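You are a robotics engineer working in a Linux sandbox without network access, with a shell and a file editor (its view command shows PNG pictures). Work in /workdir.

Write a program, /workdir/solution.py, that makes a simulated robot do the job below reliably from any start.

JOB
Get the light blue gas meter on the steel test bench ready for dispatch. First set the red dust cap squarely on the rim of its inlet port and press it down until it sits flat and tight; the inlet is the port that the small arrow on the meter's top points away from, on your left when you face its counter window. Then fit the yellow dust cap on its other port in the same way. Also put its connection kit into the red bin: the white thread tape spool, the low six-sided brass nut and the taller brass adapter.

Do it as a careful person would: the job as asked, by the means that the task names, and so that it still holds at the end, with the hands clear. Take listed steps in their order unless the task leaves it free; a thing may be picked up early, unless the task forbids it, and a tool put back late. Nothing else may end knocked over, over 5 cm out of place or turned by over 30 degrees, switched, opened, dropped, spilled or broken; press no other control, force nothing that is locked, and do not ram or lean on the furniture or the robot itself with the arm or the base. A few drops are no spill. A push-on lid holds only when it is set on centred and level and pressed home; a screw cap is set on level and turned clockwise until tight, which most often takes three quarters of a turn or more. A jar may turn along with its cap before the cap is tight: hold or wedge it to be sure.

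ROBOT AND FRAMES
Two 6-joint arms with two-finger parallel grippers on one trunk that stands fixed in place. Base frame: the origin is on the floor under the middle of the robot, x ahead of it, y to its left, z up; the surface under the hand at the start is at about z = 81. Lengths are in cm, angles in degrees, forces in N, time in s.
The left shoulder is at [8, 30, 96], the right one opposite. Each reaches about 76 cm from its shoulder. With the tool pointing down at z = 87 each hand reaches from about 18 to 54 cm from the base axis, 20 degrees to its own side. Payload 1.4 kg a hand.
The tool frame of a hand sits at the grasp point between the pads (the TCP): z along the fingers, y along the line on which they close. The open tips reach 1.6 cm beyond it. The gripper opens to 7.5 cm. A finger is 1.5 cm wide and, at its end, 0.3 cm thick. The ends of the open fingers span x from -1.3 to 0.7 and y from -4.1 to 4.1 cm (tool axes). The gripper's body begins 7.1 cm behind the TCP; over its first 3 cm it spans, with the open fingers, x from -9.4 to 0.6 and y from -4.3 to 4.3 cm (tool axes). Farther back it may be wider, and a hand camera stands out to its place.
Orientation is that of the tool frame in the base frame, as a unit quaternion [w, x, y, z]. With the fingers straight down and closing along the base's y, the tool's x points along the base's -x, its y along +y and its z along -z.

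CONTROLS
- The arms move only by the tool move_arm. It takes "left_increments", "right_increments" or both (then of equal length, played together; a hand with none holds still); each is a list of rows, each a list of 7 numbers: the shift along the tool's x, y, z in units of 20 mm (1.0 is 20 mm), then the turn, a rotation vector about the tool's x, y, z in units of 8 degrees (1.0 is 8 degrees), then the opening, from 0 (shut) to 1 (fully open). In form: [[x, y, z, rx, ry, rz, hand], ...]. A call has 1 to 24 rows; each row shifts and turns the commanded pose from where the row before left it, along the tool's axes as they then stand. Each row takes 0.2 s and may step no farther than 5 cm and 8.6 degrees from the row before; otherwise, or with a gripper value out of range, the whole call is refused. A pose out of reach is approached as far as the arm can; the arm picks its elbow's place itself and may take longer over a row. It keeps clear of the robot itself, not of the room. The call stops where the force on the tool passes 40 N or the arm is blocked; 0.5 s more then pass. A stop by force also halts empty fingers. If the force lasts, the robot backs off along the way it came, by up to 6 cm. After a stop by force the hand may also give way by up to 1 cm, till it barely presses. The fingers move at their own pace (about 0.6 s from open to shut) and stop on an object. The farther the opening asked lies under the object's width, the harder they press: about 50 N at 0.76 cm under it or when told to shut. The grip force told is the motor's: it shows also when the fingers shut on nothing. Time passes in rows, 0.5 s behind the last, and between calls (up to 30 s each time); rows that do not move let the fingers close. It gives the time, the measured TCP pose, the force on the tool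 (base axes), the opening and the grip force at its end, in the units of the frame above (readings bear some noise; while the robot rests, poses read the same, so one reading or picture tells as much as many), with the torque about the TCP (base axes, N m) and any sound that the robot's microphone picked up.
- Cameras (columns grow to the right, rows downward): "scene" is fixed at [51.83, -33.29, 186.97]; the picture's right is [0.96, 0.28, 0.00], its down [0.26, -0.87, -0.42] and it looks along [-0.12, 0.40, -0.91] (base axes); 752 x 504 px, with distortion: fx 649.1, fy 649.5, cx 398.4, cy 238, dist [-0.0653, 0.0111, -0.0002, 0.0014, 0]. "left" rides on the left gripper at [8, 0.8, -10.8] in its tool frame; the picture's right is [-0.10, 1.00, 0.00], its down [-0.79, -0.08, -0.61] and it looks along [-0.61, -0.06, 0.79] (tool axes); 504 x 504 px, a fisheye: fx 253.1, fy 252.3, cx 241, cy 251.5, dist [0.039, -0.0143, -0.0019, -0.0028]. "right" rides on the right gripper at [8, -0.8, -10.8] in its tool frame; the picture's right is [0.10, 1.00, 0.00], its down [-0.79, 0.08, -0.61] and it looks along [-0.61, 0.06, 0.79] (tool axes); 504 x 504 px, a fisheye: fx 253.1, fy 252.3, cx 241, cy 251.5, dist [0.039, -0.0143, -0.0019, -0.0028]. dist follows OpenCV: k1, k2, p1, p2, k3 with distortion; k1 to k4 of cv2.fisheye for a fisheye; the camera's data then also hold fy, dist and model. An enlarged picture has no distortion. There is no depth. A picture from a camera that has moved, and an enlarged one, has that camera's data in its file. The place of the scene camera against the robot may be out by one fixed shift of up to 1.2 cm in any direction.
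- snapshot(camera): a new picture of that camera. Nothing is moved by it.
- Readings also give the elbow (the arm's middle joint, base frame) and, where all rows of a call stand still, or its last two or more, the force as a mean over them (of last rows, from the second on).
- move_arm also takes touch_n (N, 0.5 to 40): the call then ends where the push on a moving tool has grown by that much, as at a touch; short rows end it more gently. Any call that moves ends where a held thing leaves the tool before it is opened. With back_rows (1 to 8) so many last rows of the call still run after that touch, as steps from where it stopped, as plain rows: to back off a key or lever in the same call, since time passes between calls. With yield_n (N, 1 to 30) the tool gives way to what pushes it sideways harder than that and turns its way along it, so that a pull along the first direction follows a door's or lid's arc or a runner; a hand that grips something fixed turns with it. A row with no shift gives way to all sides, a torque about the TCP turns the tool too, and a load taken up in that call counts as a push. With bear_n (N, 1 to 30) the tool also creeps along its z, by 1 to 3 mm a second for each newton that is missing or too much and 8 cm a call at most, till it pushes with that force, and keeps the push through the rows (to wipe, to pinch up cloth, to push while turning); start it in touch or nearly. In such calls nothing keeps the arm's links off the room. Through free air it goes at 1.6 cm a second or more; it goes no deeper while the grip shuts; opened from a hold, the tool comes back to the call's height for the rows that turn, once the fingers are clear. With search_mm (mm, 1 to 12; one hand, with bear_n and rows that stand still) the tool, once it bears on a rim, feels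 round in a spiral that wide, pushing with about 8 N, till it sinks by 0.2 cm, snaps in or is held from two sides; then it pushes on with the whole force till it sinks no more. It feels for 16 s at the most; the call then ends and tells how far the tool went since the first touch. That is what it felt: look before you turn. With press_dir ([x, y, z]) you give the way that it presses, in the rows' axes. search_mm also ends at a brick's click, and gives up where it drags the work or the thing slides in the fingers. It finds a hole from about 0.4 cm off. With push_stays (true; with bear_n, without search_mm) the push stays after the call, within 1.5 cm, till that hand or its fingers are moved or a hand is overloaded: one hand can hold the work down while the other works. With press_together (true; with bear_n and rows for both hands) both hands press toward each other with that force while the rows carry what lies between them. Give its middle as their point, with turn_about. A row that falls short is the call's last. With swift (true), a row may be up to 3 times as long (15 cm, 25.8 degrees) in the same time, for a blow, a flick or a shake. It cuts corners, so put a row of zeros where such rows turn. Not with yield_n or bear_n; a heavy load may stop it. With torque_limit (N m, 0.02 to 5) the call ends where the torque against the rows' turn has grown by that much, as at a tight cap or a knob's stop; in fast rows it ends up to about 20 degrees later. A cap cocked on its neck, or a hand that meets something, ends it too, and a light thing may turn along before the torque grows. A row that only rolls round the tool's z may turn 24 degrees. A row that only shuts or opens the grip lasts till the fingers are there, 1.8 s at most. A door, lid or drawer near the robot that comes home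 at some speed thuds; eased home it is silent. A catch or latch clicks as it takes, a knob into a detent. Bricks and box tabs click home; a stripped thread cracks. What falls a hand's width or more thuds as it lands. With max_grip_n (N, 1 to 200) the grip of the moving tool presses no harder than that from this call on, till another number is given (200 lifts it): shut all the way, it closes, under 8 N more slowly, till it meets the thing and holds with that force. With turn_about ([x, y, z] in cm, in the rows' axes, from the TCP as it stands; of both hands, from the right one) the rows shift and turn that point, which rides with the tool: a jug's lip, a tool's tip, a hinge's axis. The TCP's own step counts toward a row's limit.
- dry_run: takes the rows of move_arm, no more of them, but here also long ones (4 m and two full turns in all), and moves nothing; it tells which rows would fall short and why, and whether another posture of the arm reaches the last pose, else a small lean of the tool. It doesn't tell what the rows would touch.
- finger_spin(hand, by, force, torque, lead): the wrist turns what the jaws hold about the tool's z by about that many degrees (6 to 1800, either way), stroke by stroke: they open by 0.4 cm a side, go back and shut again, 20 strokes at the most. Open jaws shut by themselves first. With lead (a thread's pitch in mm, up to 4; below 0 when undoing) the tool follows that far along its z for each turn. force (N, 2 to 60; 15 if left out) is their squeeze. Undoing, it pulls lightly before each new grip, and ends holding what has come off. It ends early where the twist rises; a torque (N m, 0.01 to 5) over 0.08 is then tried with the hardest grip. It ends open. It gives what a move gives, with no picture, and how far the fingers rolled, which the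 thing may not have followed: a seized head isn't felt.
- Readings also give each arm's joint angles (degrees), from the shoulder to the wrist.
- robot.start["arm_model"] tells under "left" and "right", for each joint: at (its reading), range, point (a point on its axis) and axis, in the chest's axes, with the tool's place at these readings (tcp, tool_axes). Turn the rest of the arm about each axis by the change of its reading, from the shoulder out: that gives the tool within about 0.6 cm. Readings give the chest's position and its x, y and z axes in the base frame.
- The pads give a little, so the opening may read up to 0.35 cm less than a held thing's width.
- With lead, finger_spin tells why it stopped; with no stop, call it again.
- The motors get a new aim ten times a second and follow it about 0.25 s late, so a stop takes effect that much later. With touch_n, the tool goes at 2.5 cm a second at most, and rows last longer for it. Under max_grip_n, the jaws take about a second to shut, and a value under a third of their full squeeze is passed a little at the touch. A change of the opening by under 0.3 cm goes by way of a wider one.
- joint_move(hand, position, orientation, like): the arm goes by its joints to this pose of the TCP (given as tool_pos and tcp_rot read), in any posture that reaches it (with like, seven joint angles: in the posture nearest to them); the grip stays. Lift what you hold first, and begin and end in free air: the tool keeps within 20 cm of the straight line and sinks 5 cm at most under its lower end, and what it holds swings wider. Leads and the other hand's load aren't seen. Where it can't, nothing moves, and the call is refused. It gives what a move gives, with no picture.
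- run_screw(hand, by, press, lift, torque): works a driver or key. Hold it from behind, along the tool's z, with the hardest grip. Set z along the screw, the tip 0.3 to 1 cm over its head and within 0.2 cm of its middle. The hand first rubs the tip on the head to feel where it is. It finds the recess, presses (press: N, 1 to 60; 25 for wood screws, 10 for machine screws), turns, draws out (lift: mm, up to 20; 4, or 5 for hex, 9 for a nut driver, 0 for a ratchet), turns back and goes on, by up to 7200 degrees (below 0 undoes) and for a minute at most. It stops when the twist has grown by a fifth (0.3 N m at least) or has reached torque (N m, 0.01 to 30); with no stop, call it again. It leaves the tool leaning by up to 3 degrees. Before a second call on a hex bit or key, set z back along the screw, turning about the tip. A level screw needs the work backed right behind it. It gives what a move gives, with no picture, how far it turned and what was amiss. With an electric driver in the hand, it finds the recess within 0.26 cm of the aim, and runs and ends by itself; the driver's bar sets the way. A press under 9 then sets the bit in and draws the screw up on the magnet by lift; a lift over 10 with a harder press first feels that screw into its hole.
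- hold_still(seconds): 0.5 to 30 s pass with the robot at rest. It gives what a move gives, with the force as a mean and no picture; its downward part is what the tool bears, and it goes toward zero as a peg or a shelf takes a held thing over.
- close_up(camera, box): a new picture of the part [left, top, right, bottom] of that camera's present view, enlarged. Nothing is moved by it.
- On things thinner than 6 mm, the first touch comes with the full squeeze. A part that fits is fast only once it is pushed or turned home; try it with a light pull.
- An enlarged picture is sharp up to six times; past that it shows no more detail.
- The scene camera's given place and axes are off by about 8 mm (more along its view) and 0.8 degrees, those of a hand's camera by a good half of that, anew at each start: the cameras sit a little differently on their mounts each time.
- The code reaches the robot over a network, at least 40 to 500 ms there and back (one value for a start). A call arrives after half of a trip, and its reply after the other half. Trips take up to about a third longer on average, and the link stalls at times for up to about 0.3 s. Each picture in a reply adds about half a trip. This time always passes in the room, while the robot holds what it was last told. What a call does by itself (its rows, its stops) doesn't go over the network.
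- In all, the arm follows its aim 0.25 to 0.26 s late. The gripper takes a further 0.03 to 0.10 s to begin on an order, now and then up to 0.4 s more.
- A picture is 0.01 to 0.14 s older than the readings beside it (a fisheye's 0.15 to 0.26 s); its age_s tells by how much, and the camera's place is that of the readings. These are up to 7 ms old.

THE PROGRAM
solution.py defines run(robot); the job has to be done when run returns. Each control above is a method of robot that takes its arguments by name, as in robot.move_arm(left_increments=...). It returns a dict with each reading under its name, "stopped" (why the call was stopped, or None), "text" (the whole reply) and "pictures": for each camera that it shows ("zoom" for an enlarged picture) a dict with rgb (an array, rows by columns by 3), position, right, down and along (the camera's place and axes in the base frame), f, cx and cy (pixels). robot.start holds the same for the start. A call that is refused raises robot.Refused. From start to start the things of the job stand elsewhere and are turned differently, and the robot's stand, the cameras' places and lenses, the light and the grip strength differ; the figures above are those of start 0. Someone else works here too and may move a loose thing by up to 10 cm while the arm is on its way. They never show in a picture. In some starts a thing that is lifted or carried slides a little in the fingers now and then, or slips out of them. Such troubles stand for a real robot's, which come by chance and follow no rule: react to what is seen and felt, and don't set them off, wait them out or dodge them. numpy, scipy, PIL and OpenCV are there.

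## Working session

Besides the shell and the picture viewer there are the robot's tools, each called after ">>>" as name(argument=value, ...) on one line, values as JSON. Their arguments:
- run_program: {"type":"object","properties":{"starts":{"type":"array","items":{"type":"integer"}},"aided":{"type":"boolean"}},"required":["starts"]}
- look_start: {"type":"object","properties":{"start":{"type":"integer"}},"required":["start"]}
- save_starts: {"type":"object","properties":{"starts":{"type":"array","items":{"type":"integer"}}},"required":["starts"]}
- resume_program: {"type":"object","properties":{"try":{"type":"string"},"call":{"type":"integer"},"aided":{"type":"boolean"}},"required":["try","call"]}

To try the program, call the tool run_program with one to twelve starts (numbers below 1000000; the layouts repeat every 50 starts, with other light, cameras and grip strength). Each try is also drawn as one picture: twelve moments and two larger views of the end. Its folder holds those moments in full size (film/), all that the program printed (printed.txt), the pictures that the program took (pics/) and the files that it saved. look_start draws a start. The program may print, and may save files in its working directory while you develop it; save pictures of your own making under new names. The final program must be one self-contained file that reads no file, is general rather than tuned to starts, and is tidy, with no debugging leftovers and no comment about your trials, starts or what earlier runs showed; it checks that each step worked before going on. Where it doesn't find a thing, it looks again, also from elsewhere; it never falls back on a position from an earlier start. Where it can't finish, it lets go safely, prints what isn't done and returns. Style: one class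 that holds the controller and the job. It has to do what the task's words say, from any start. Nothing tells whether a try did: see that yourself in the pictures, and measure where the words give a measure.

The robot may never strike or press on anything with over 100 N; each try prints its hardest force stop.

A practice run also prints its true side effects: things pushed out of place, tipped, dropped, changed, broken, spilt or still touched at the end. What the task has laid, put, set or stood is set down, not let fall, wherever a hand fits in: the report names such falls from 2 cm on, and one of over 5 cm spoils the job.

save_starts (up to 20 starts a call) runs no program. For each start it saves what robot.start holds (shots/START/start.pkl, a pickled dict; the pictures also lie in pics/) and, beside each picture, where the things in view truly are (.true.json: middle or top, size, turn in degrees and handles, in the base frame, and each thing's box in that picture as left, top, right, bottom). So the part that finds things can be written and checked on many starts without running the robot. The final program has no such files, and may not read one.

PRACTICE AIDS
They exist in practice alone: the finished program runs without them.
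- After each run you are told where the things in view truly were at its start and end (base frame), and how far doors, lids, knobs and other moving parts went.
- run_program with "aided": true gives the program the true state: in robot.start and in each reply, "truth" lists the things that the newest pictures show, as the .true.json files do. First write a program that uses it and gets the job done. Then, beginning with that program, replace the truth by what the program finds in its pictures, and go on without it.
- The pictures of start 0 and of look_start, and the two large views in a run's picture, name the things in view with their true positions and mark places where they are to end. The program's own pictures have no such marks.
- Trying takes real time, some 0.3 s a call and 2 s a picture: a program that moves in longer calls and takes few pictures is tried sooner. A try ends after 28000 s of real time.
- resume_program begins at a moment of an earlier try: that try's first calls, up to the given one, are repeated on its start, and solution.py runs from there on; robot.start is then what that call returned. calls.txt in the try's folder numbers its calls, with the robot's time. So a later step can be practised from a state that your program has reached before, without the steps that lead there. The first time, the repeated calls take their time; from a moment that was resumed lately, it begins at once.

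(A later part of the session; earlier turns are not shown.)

```bash
cd /workdir && ls && cat build.sh
```

```text
build.sh
dev
pics
runs
shots
solution.py
src
src_v1
src_v2
src_v3
src_v4
src_v5
src_v6
src_v7
src_v8
start0
#!/bin/bash
# ./build.sh -> clean solution ; ./build.sh dev -> with logging to log.txt
cd /workdir
cat src/[a-z]_*.py > solution.py
if [ "$1" = dev ]; then
cat dev/wrap.py >> solution.py
cat >> solution.py <<'F'
import builtins
_file = open('log.txt', 'w')
def print(*a):
    builtins.print(*a, file=_file, flush=True)
    if not str(a[0]).startswith(('[', ' ')): builtins.print(*a)
F
fi
python -c "import ast;ast.parse(open('solution.py').read())" && wc -l solution.py
```

```bash
cd /workdir && cat src/g_job.py | sed -n 1,480p
```

```text
# ---------------------------------------------------------------- the job

class Job:
    """Moves the arms, keeps track of the things and does the job. A step that fails raises RuntimeError."""

    def __init__(self, robot):
        self.robot = robot
        self.reading = robot.start
        self.snapped = False
        self.aim = {hand: self.joints(hand) for hand in SIDE}  # the joint angles last commanded
        self.slack = {hand: np.zeros(6) for hand in SIDE}  # the part of the command that friction has taken up
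        self.sag = {hand: np.zeros(6) for hand in SIDE}  # by how much more the joints trail it in free air
        self.opening = dict.fromkeys(SIDE, FULL_OPENING)
        self.held = dict.fromkeys(SIDE)
        self.skew = {hand: np.eye(3) for hand in SIDE}  # the true tool axes in those that the motors tell
        self.doubt = {hand: 3.5 ** 2 * np.eye(3) for hand in SIDE}  # the covariance of the skew
        self.levelled = {hand: self.pose(hand)[1] for hand in SIDE}  # the tool axes at which it was last learnt
        self.mount = {hand: np.zeros(3) for hand in SIDE}
        self.lenses = {camera: make_view(picture) for camera, picture in robot.start['pictures'].items()}
        self.gains = {camera: white_balance(lens.rgb) for camera, lens in self.lenses.items()}
        self.shapes = dict(SHAPES)
        self.things = {}
        self.upset = set()  # things that may not stand the right way up
        self.evidence = {}  # how sure it is which way round the meter and the bin stand
        self.capped = []
        self.home = None  # how the meter stood when it was first seen
        self.shifted_to = None  # where it stood after it was last shifted
        self.stowed = {}  # where the things in the bin stand, in the bin's own frame
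        self.bench = BENCH  # as the readings of the hand at work have it
        self.edge = None

    # ------------------------------------------------------------ moving

    def pose(self, hand):
        w, x, y, z = self.reading[hand + '_tcp_rot']
        return np.array(self.reading[hand + '_tool_pos']), Rotation.from_quat([x, y, z, w]).as_matrix()

    def joints(self, hand):
        return inverse(hand, *self.pose(hand))

    def play(self, hand, path):
        """Command the tool through the poses of these joint angles."""
        path = np.array(path)
        while len(path):
            piece = np.vstack([self.aim[hand], path[:24]])
            for step in np.diff(piece, axis=0):
                self.slack[hand] = np.clip(self.slack[hand] + step, -FRICTION, FRICTION)
            positions, frames = forward(hand, piece)[:2]
            shifts = np.einsum('nji,nj->ni', frames[:-1], np.diff(positions, axis=0)) / 2
            turns = to_vector(np.swapaxes(frames[:-1], 1, 2) @ frames[1:]) / 8
            rows = np.c_[shifts, turns, np.full(len(shifts), self.opening[hand] / FULL_OPENING)]
            self.reading = self.robot.move_arm(**{hand + '_increments': rows.tolist()})
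            sounds = [line for line in self.reading['text'].splitlines() if line.startswith('heard')]
            self.snapped |= any('snap' in sound for sound in sounds)
            stopped, held = self.reading['stopped'] or '', self.held[hand]
            self.aim[hand] = self.joints(hand) if stopped else path[len(rows) - 1]
            if held and ('left the tool' in stopped or self.reading[hand + '_opening'] < held.width - 1.0):
                self.held[hand] = None
                raise RuntimeError(f'the {held.name} slipped out of the fingers')
            if stopped and 'left the tool' not in stopped:
                raise RuntimeError(stopped)
            path = path[length(path - self.aim[hand]).argmin():] if stopped else path[len(rows):]

    def set_fingers(self, hand, opening):
        self.opening[hand] = min(opening, FULL_OPENING)
        self.play(hand, [self.aim[hand]] * 4)

    def spheres(self, hand, opening):
        """The hand as it truly stands, in the tool frame that the motors tell."""
        spheres = hand_spheres(hand, opening)
        spheres[:, :3] = spheres[:, :3] @ self.skew[hand].T
        return spheres

    def solids(self, without=()):
        """What is known to stand in the room, the bench first. A bin that is left out keeps its walls."""
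        edge = self.edge or 36
        back = max([edge + 27 if self.edge else 80] + [thing.origin[0] + 9 for thing in self.things.values()])
        solids = [solid((edge + 50, 0), (50, 150), 50, self.bench), solid((back + 20, 0), (20, 150), self.bench, 150),
                  solid((2, 0), (11, 38), 80, 95)]
        for name, thing in self.things.items():
            at, yaw, model, z = thing.origin, thing.yaw, self.shapes[name], thing.origin[2]
            if name == 'meter':
                solids += [solid(at, model.half, self.bench, z, yaw, 1.5), solid(at, (10.7, 7.7), z - 15, z - 12, yaw),
                           solid(self.place(name, [0, -9, 0]), (7, 2), z - 11, z - 2.2, yaw)]
                solids += [solid(self.port(port), (2.2, 2.2), z, z + 3.9, corner=2.2)
                           for port in PORTS if port not in without]
            elif name not in without:
                solids.append(solid(at, model.half, z, z + model.height, yaw, 0 if name == 'bin' else model.half[0]))
            elif name == 'bin':
                solids += [solid(self.place(name, [x, y, 0]), half, z, z + top, yaw) for x, y, half, top in BIN_WALLS]
        return solids

    def travel(self, hand, position, frame):
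        """Go to a pose by a way that keeps clear of everything known, and over the bench with a load."""
        spheres = self.spheres(hand, max(self.reading[hand + '_opening'], self.opening[hand]))
        held = self.held[hand]
        if held:
            spheres = np.vstack([spheres, load_spheres(held)])
        goal = inverse(hand, position, frame)
        if not reachable(goal, 0.3):
            raise RuntimeError('a pose is out of reach')
        for margin, least_x in ((3.5, self.edge + 2 if held and self.edge else 0), (3.5, 0), (1.5, 0)):
            route = plan_path(hand, self.joints(hand), goal, spheres, self.solids(), margin, least_x)
            if route is not None:
                break
        else:
            raise RuntimeError('there is no free way')
        self.play(hand, np.vstack([joint_path([self.aim[hand], *route[1:]], 2.3), goal]))
        if np.any(np.abs(self.aim[hand] - self.joints(hand)) > FRICTION + MOST_LEAD / 2):
            self.aim[hand] = self.joints(hand) + self.slack[hand]
        self.sag[hand] = self.aim[hand] - self.slack[hand] - self.joints(hand)
        if length(self.pose(hand)[0] - position) > 3:
            raise RuntimeError('the arm did not arrive')

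    def creep(self, hand, position, frame, tolerance=0.12, calls=6):
        """Go straight to a nearby pose and close in on it, taking up each joint's friction. Returns the miss."""
        if not reachable(inverse(hand, position, frame), 0.3):
            raise RuntimeError('a pose is out of reach')
        before, wanted, sag = None, None, self.sag[hand]
        for call in range(calls + 1):
            joints = self.joints(hand)
            here, axes, joint_axes, joint_points = forward(hand, joints)
            miss = np.r_[position - here, to_vector(frame @ axes.T)] * [1, 1, 0.5, 0.03, 0.03, 0.03]
            if call:
                sag = self.sag[hand] + np.clip(self.aim[hand] - self.slack[hand] - joints - self.sag[hand],
                                               -MOST_LEAD, MOST_LEAD)
                self.sag[hand] = sag if length(position - here) < 0.25 else self.sag[hand]
            if call == calls or (length(miss[:3]) < tolerance and length(miss[3:]) < 0.04):
                return length(miss[:3])
            if call:
                shifts = np.radians(np.cross(joint_axes, here - joint_points))
                jacobian = np.c_[shifts * [1, 1, 0.5], joint_axes * 0.03].T
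                change = np.linalg.solve(jacobian.T @ jacobian + 0.05 ** 2 * np.eye(6), jacobian.T @ miss)
                damping = np.where(change * self.slack[hand] < 0, 0.04 + 0.25 * FRICTION, 0.04)
                change = 0.85 * np.linalg.solve(jacobian.T @ jacobian + np.diag(damping ** 2), jacobian.T @ miss)
                stuck = (np.abs(joints - before) < 0.3 * np.abs(wanted)) & (change * wanted > 0)
                line = joint_path([joints, joints + change], 1.0)
            else:
                shares = np.linspace(0, 1, int(length(miss * [1, 1, 2, 6, 6, 6])) + 2)[1:, None]
                line = inverse(hand, here + shares * (position - here), to_matrix(shares * miss[3:] / 0.03) @ axes)
                change, stuck = line[-1] - joints, 0
            slack = np.where(np.abs(change) > 0.03, np.sign(change) * FRICTION * (1 + 0.25 * stuck), self.slack[hand])
            before, wanted = joints, change
            self.play(hand, joint_path([self.aim[hand], *(line + sag + slack)], 2.3))

    def rise(self, hand, height):
        """Lift the tool as steeply as the arm can."""
        position, frame = self.pose(hand)
        for step in np.arange(height, 0, -1):
            higher = position + step * (UP + slant(hand, position, frame, step))
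            if reachable(inverse(hand, higher, frame), 0.35):
                self.creep(hand, higher, frame, calls=1)
                return

    def is_parked(self, hand):
        return length(self.pose(hand)[0] - PARKED * [1, SIDE[hand], 1]) < 3

    def park(self, *hands):
        for hand in hands:
            if not self.is_parked(hand) and not self.held[hand]:
                self.travel(hand, PARKED * [1, SIDE[hand], 1], attitude(0, 45 * SIDE[hand]))

    # ------------------------------------------------------------ choosing poses

    def grips(self, hand, name):
        """For each of TILTS, at heading 0: the tool's axes, and the way from the TCP to a gripped thing's origin."""
        frames = attitude(TILTS, 0)
        levers = frames @ PAD
        levers[:, 2] = (frames @ TIP_CORNER)[:, 2] - self.shapes[name].grip.height
        return frames @ self.skew[hand].T, levers

    def present_grip(self, hand, leans=(0,)):
        """The same for the thing in the hand, held upright or leaning toward the hand by these angles."""
        held = self.held[hand]
        across = unit(np.array([0, 1, 0]) - held.axis[1] * held.axis)
        swings = turn(1, -np.array(leans))
        frames = swings @ np.array([np.cross(across, held.axis), across, held.axis])
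        dips = held.shape.half[0] * np.abs(swings[:, 2, 0]) + held.shape.height * np.maximum(-swings[:, 2, 2], 0)
        return frames, frames @ held.offset - np.outer(dips, UP)

    def rate(self, hand, grips, target, opening, without, rises, enough=2.0):
        """Score each grip at each of HEADINGS by the room that the hand has at these rises over the target."""
        swings = turn(2, HEADINGS)
        frames = swings @ grips[0][:, None]
        positions = target - np.einsum('hij,gj->ghi', swings, grips[1])
        steps = slant(hand, positions, frames, rises[-1])
        joints = [inverse(hand, positions + rise * UP + max(rise, 0) * steps, frames) for rise in rises]
        at_target = joints[rises.index(0)]
        room = np.where(reachable(at_target, 0.7) & reachable(joints[-1], 0.6), enough, NO_GOOD)
        spheres = self.spheres(hand, opening)
        body = spheres[(spheres[:, 2] < -7.5) | (spheres[:, 0] < -4.5)]
        bench, *others = self.solids(without)
        others = [other for other in others if distance_to([other], target) < 35]
        for angles in joints:
            live = room > LEAST_ROOM
            room[live] = np.minimum.reduce([room[live], clearance(hand, angles[live], spheres, others),
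                                            clearance(hand, angles[live], body, [bench])])
        strain = 0.004 * np.abs(at_target[..., 4] - 90) + 1.5 * ~reachable(at_target)
        score = np.where(room > LEAST_ROOM, room - strain, NO_GOOD)
        return SimpleNamespace(positions=positions, frames=frames, ways=UP + steps, score=score)

    def best(self, hand, rating, what, inertia=0.0):
        """The best pose of a rating and its way up. Inertia is the cost of each degree that the hand must turn."""
        turns = length(to_vector(self.pose(hand)[1].T @ rating.frames.reshape(-1, 3, 3))).reshape(rating.score.shape)
        index = np.unravel_index((rating.score - inertia * turns).argmax(), turns.shape)
        if rating.score[index] < NO_GOOD / 2:
            raise RuntimeError(f'there is no room for the hand at the {what}')
        return rating.positions[index], rating.frames[index], rating.ways[index]

    def viewpoint(self, hand, name, attempt):
        """A pose from which the hand's camera sees a thing well; each attempt looks from another side."""
        target = self.things[name].origin + UP * self.shapes[name].height / 2
        radial = np.degrees(np.arctan2(target[1] - 30 * SIDE[hand], target[0] - 6))
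        wanted_slope, wanted_range = {'meter': (28, 24), 'bin': (55, 28)}.get(name, (48, 23))
        slope, below, swing, distance = (grid.ravel() for grid in np.meshgrid(
            np.arange(20, 71, 7), (14, 22, 30, 38), np.arange(-50, 51, 10), np.arange(20, 45, 4)))
        frames = attitude(52 - slope + below, radial + swing) @ self.skew[hand].T
        eyes = target - distance[:, None] * (turn(2, radial + swing) @ turn(1, slope))[..., 0]
        positions = eyes - frames @ self.lenses[hand].eye
        joints = inverse(hand, positions, frames)
        cost = (np.abs(slope - wanted_slope) / 10 + np.abs(below - 22) / 12 + np.abs(distance - wanted_range) / 5
                + np.abs(swing - (0, 30, -30)[attempt % 3]) / 20 + 99 * ~reachable(joints, 0.8))
        cost += 2 * np.maximum(0, 6 - clearance(hand, joints, self.spheres(hand, FULL_OPENING), self.solids()))
        if name not in ('meter', 'bin'):
            sight = np.linspace(eyes, target, 10)[:-1]
            cost += 3 * np.maximum(0, 2.5 - distance_to(self.solids((name, 'bin')), sight).min(0))
        if self.held[hand] and self.edge:
            cost += np.maximum(0, self.edge + 3 - positions[:, 0]) / 2
        return positions[cost.argmin()], frames[cost.argmin()]

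    # ------------------------------------------------------------ the cameras

    def corrected(self, camera, view):
        """Put a hand camera's view where the camera truly is."""
        if camera in SIDE:
            lens = self.lenses[camera]
            frame = view.axes @ lens.axes.T
            view.pivot = view.eye - frame @ lens.eye
            frame = frame @ self.skew[camera]
            view.eye, view.axes = view.pivot + frame @ (lens.eye + self.mount[camera]), frame @ lens.axes
        return view

    def snapshot(self, camera):
        view = make_view(self.robot.snapshot(camera=camera)['pictures'][camera])
        view.rgb *= self.gains[camera]
        return self.corrected(camera, view)

    def zoom(self, camera, whole, middle, radius):
        """An enlarged picture of the part of a camera's view that shows a ball round a point."""
        pixels = project(whole, middle + radius * np.vstack([whole.axes.T, -whole.axes.T]))
        box = np.clip([pixels.min(0), pixels.max(0)], 0, whole.rgb.shape[1::-1])
        view = make_view(self.robot.close_up(camera=camera, box=box.astype(int).ravel().tolist())['pictures']['zoom'])
        view.rgb *= self.gains[camera]
        return view

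    def close_up(self, camera, middle, radius):
        """A close-up of a place in the room; None if it is out of the camera's view."""
        whole = SimpleNamespace(**vars(self.lenses[camera]))
        if camera in SIDE:
            position, frame = self.pose(camera)
            whole.eye, whole.axes = position + frame @ whole.eye, frame @ whole.axes
        whole = self.corrected(camera, whole)
        if inside(whole, project(whole, middle)) and unit(middle - whole.eye) @ whole.axes[:, 2] > 0.6:
            return self.corrected(camera, self.zoom(camera, whole, middle, radius))
        return None

    def in_tool_frame(self, hand, view):
        position, frame = self.pose(hand)
        view.eye, view.axes = (view.eye - position) @ frame, frame.T @ view.axes
        return view

    def calibrate(self, hand):
        """Learn how a hand's camera sits from its own fingers, seen against changing backgrounds on the way to park."""
        self.play(hand, [self.aim[hand]])
        self.lenses[hand] = self.in_tool_frame(hand, make_view(self.robot.snapshot(camera=hand)['pictures'][hand]))
        brightest = 0
        for place, heading in ((CLEAR, 0), (CLEAR, 25), (PARKED, 45), (PARKED, 90), (PARKED, 10), (PARKED, 45)):
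            goal = inverse(hand, place * [1, SIDE[hand], 1], attitude(0, heading * SIDE[hand]))
            self.play(hand, joint_path([self.aim[hand], goal, goal], 2.3))
            view = self.in_tool_frame(hand, self.zoom(hand, self.lenses[hand], np.zeros(3), 6.5))
            view.rgb = brightest = np.maximum(brightest, view.rgb)
            shift = mount_error(view) if heading == 45 else None
            if shift is not None:
                self.mount[hand] = shift
                return
        print(f'the {hand} camera could not be checked against its fingers')

    def level(self, hand, fit):
        """Learn the hand's skew from how an upright thing seems to lean, and correct the fit by it."""
        view = fit.view
        frame = view.axes @ self.lenses[hand].axes.T
        lean = np.degrees(np.cross(fit.axes[:, 2], UP))[:2]
        noise = 0.6 ** 2 * np.eye(2) + (fit.axes @ fit.covariance[3:, 3:] @ fit.axes.T)[:2, :2]
        turned = length(to_vector(self.levelled[hand].T @ frame))
        doubt = self.doubt[hand] + np.hypot(0.7, 0.03 * turned) ** 2 * np.eye(3)
        gain = doubt @ frame[:2].T @ np.linalg.inv(frame[:2] @ doubt @ frame[:2].T + noise)
        self.skew[hand] = self.skew[hand] @ to_matrix(gain @ lean)
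        self.doubt[hand], self.levelled[hand] = doubt - gain @ frame[:2] @ doubt, frame
        correction = to_matrix(frame @ gain @ lean)
        fit.origin, view.eye = view.pivot + (np.array([fit.origin, view.eye]) - view.pivot) @ correction.T
        fit.axes, view.axes = correction @ fit.axes, correction @ view.axes

    # ------------------------------------------------------------ finding things

    def place(self, name, offset):
        """A point given in a thing's own frame."""
        thing = self.things[name]
        return thing.origin + turn(2, thing.yaw) @ offset

    def port(self, port):
        """The middle of a port's foot on the meter's top."""
        return self.place('meter', [PORTS[port], 0, 0])

    def match(self, view, model, origin, yaw, reach):
        """The best fit of a shape near a place; any yaw is tried if none is given."""
        if not model.period:
            yaws = [yaw or 0]
        else:
            yaws = np.arange(0, model.period, 7.5) if yaw is None else yaw + np.arange(-10, 11, 5)
        by_hand = hasattr(view, 'pivot')
        spread = min(reach / length(origin - view.eye), 0.2)
        ranges = 1 + spread * np.linspace(-1, 1, 2 * int(spread / 0.035) + 3) if by_hand else [1]
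        poses = [(view.eye + (origin - view.eye) * r, turn(2, y)) for r in ranges for y in yaws]
        lean = 4 if by_hand else 0.5
        fit = best_fit(view, model, poses, reach, lean)
        if model is self.shapes['meter']:
            fits = [both_ports(view, fit, lean)]
            for roll in (-4, 4) if by_hand else ():
                if 0.3 < max(fit.support for fit in fits) < 0.65:
                    leaning = [(at, to_matrix(unit(at - view.eye) * roll) @ axes) for at, axes in poses]
                    fits.append(both_ports(view, best_fit(view, model, leaning, reach, lean), lean))
            return max(fits, key=lambda fit: fit.support)
        if by_hand and 0.33 < fit.support < 0.65:
            return max(fit, best_fit(view, model, *rolled(view, fit), lean), key=lambda fit: fit.support)
        return fit

    def support_in_sight(self, name, view, fit):
        """A fit's support without the parts of the outline that the meter and the bin's walls hide."""
        if name in ('meter', 'port', 'bin'):
            return fit.support
        rays = fit.points + unit(view.eye - fit.points) * np.arange(0.6, 40, 0.3)[:, None, None]
        clear = distance_to(self.solids((*CAPS, *KIT, *PORTS, 'bin'))[1:], rays).min(0) > 0
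        return fit.hits[clear].mean() if clear.mean() > 0.25 else 0

    def is_credible(self, name, view, fit):
        """Whether a fit shows the thing itself, rather than something else that has some of its edges."""
        if fit.shown < 0.6 or fit.axes[2, 2] < 0.97 or fit.tint < fit.shape.tint:
            return False
        if max(fit.support, self.support_in_sight(name, view, fit) - 0.05) < fit.shape.support:
            return False
        if name not in LOOKALIKES or fit.support >= 0.65:
            return True
        rivals = [self.shapes[rival] for rival in LOOKALIKES if rival != name]
        return all(self.match(view, rival, fit.origin, None, 1.5).support < fit.support for rival in rivals)

    def examine(self, name, camera, origin, yaw, reach):
        """Fit a thing's shape to a close-up of a place. Returns the fit, or None if the thing is not there."""
        model = self.shapes[name]
        radius = length([*model.half, model.height / 2]) + 0.6 * reach
        view = self.close_up(camera, origin + UP * model.height / 2, radius)
        if view is None:
            return None
        models = [SHAPES[name], *UPSET_SHAPES[name]] if name in self.upset else [model]
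        fits = (self.match(view, model, origin, yaw, reach) for model in models)
        fits = [fit for fit in fits if self.is_credible(name, view, fit)]
        if not fits:
            return None
        fit = max(fits, key=lambda fit: np.sum(fit.hits - 0.45))
        if camera == 'scene':
            ray = fit.origin - view.eye
            fit.origin = view.eye + ray * (origin[2] - view.eye[2]) / ray[2]
        fit.view, fit.rise = view, fit.origin[2] - origin[2]
        return fit if abs(fit.rise) < 3.5 else None

    def record(self, name, camera, fit):
        """Take a fit as the thing's place; False if it would cast doubt on the way in which the meter stands."""
        if camera in SIDE and name != 'bin' and abs(fit.shape.rotation[2, 2]) > 0.5:
            self.level(camera, fit)
        yaw = np.degrees(np.arctan2(fit.axes[1, 0], fit.axes[0, 0]))
        if name in ('meter', 'bin'):
            evidence = (arrow_match if name == 'meter' else lip_match)(fit.view, fit.origin, yaw)
            evidence *= 0 if name == 'meter' and arrow_hidden(fit) else 0.3 if self.held.get(camera) else 1
            if name in self.things and abs(wrap(yaw - self.things[name].yaw, 180)) < 45:
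                evidence += self.evidence[name] * np.sign(90 - abs(wrap(yaw - self.things[name].yaw)))
            if name == 'meter' and abs(evidence) < LEAST_EVIDENCE <= self.evidence.get(name, 0):
                return False
            self.evidence[name] = min(abs(evidence), 0.45)
            yaw += 0 if evidence > 0 else 180
        self.things[name], self.shapes[name] = SimpleNamespace(origin=fit.origin, yaw=yaw), fit.shape
        self.home = self.home or self.things.get('meter')
        if name == 'bin':
            for item, offset in self.stowed.items():
                self.things[item].origin = self.place('bin', offset)
        foot = fit.origin[2] - METER_HEIGHT * (name == 'meter')
        if abs(foot - self.bench) < 4 and name not in self.stowed:
            for other, thing in self.things.items():
                if other != name and not (name == 'bin' and other in self.stowed):
                    thing.origin = thing.origin + UP * (foot - self.bench)
            self.bench = foot
        return True

    def confirm(self, name, camera, reach=2.0):
        """Measure a thing anew where it was last seen; False if it is not there."""
        thing = self.things[name]
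        yaw_known = self.shapes[name].period > 60 and name not in self.upset
        fit = self.examine(name, camera, thing.origin, thing.yaw if yaw_known else None, reach)
        return bool(fit) and self.record(name, camera, fit)

    def scan(self, name, camera, view):
        """Search a whole picture for a thing: on the bench, and for what may have fallen, on the meter too."""
        model = self.shapes[name]
        places = spots(view, model, self.bench + METER_HEIGHT * (name == 'meter'), 5)
        if name == 'meter' and camera in SIDE and places:  # its sides make it seem nearer than it is
            places[1:1] = [places[0] + step * unit((places[0] - view.eye) * [1, 1, 0]) for step in (8, 16)]
        if name in self.things:
            places.sort(key=lambda place: length(place - self.things[name].origin))
        if name in CAPS and 'meter' in self.things:
            top = self.things['meter'].origin
            places += [place for place in spots(view, model, top[2], 5) if length(place - top) < 13]
        fits = []
        for place in places:
            fit = self.examine(name, camera, place, None, 1.5 + 0.5 * model.half[1])
            if fit and fit.support > fit.shape.support + 0.07:
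                fits.append(fit)
                if fit.support > fit.shape.support + 0.17:
                    break
        return bool(fits) and self.record(name, camera, max(fits, key=lambda fit: fit.support))

    def survey(self, *names):
        """Look for things with the scene camera and, failing that, along the bench with the hands' cameras."""
        self.park(*SIDE)
        view = self.snapshot('scene')
        missing = [name for name in names if not self.scan(name, 'scene', view)]
        for hand in sorted(SIDE, reverse=any(name in CAPS for name in missing)):
            for position, tilt, heading in LOOKOUTS:
                if missing and not any(self.held.values()):
                    self.travel(hand, np.array(position) * [1, SIDE[hand], 1], attitude(tilt, heading * SIDE[hand]))
                    view = self.snapshot(hand)
                    missing = [name for name in missing if not self.scan(name, hand, view)]
            self.park(hand)

    def locate(self, name, wanted_hand=None):
        """Measure a thing and its neighbours from close by, searching if need be. Returns the hand used."""
        for attempt in range(3):
            if attempt == 1 or name not in self.things:
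                self.survey(name)
            if name not in self.things:
                break
            hand = wanted_hand or ('left' if self.things[name].origin[1] > -3 else 'right')
            self.park(*(other for other in SIDE if other != hand))
            self.travel(hand, *self.viewpoint(hand, name, attempt))
            if name not in ('meter', 'bin'):
                for other in self.things.keys() - {name, 'bin', *self.stowed}:
                    if length(self.things[other].origin - self.things[name].origin) < 16:
                        self.confirm(other, hand, 4.0)
            found = self.confirm(name, hand, 4.0)
            if not found and self.scan(name, hand, self.snapshot(hand)):
                found = True
                self.confirm(name, hand, 4.0)
            if found and (name != 'meter' or self.evidence[name] >= LEAST_EVIDENCE):
                return hand
        raise RuntimeError(f'the {name} cannot be made out')

    def watch_meter(self, hand, near):
        """Make sure that the meter has not been moved, if it stands by a place: from above, in doubt from close by."""
        meter = self.things.get('meter')
        if meter and length((meter.origin - near)[:2]) < 30:
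            fit = self.examine('meter', 'scene', meter.origin, meter.yaw, 4.0)
            if not fit or length(fit.origin - meter.origin) > 3:
                self.locate('meter', hand)
                if length((self.things['meter'].origin - meter.origin)[:2]) > 2.5:
                    raise RuntimeError('the meter has been moved')

    def find_edge(self, hand, name):
        """Measure the bench's front edge from beside a thing that has just been located."""
        for attempt in range(1, 4):
            self.edge = front_edge(self.snapshot(hand), self.things[name].origin)
            if self.edge:
                return
```

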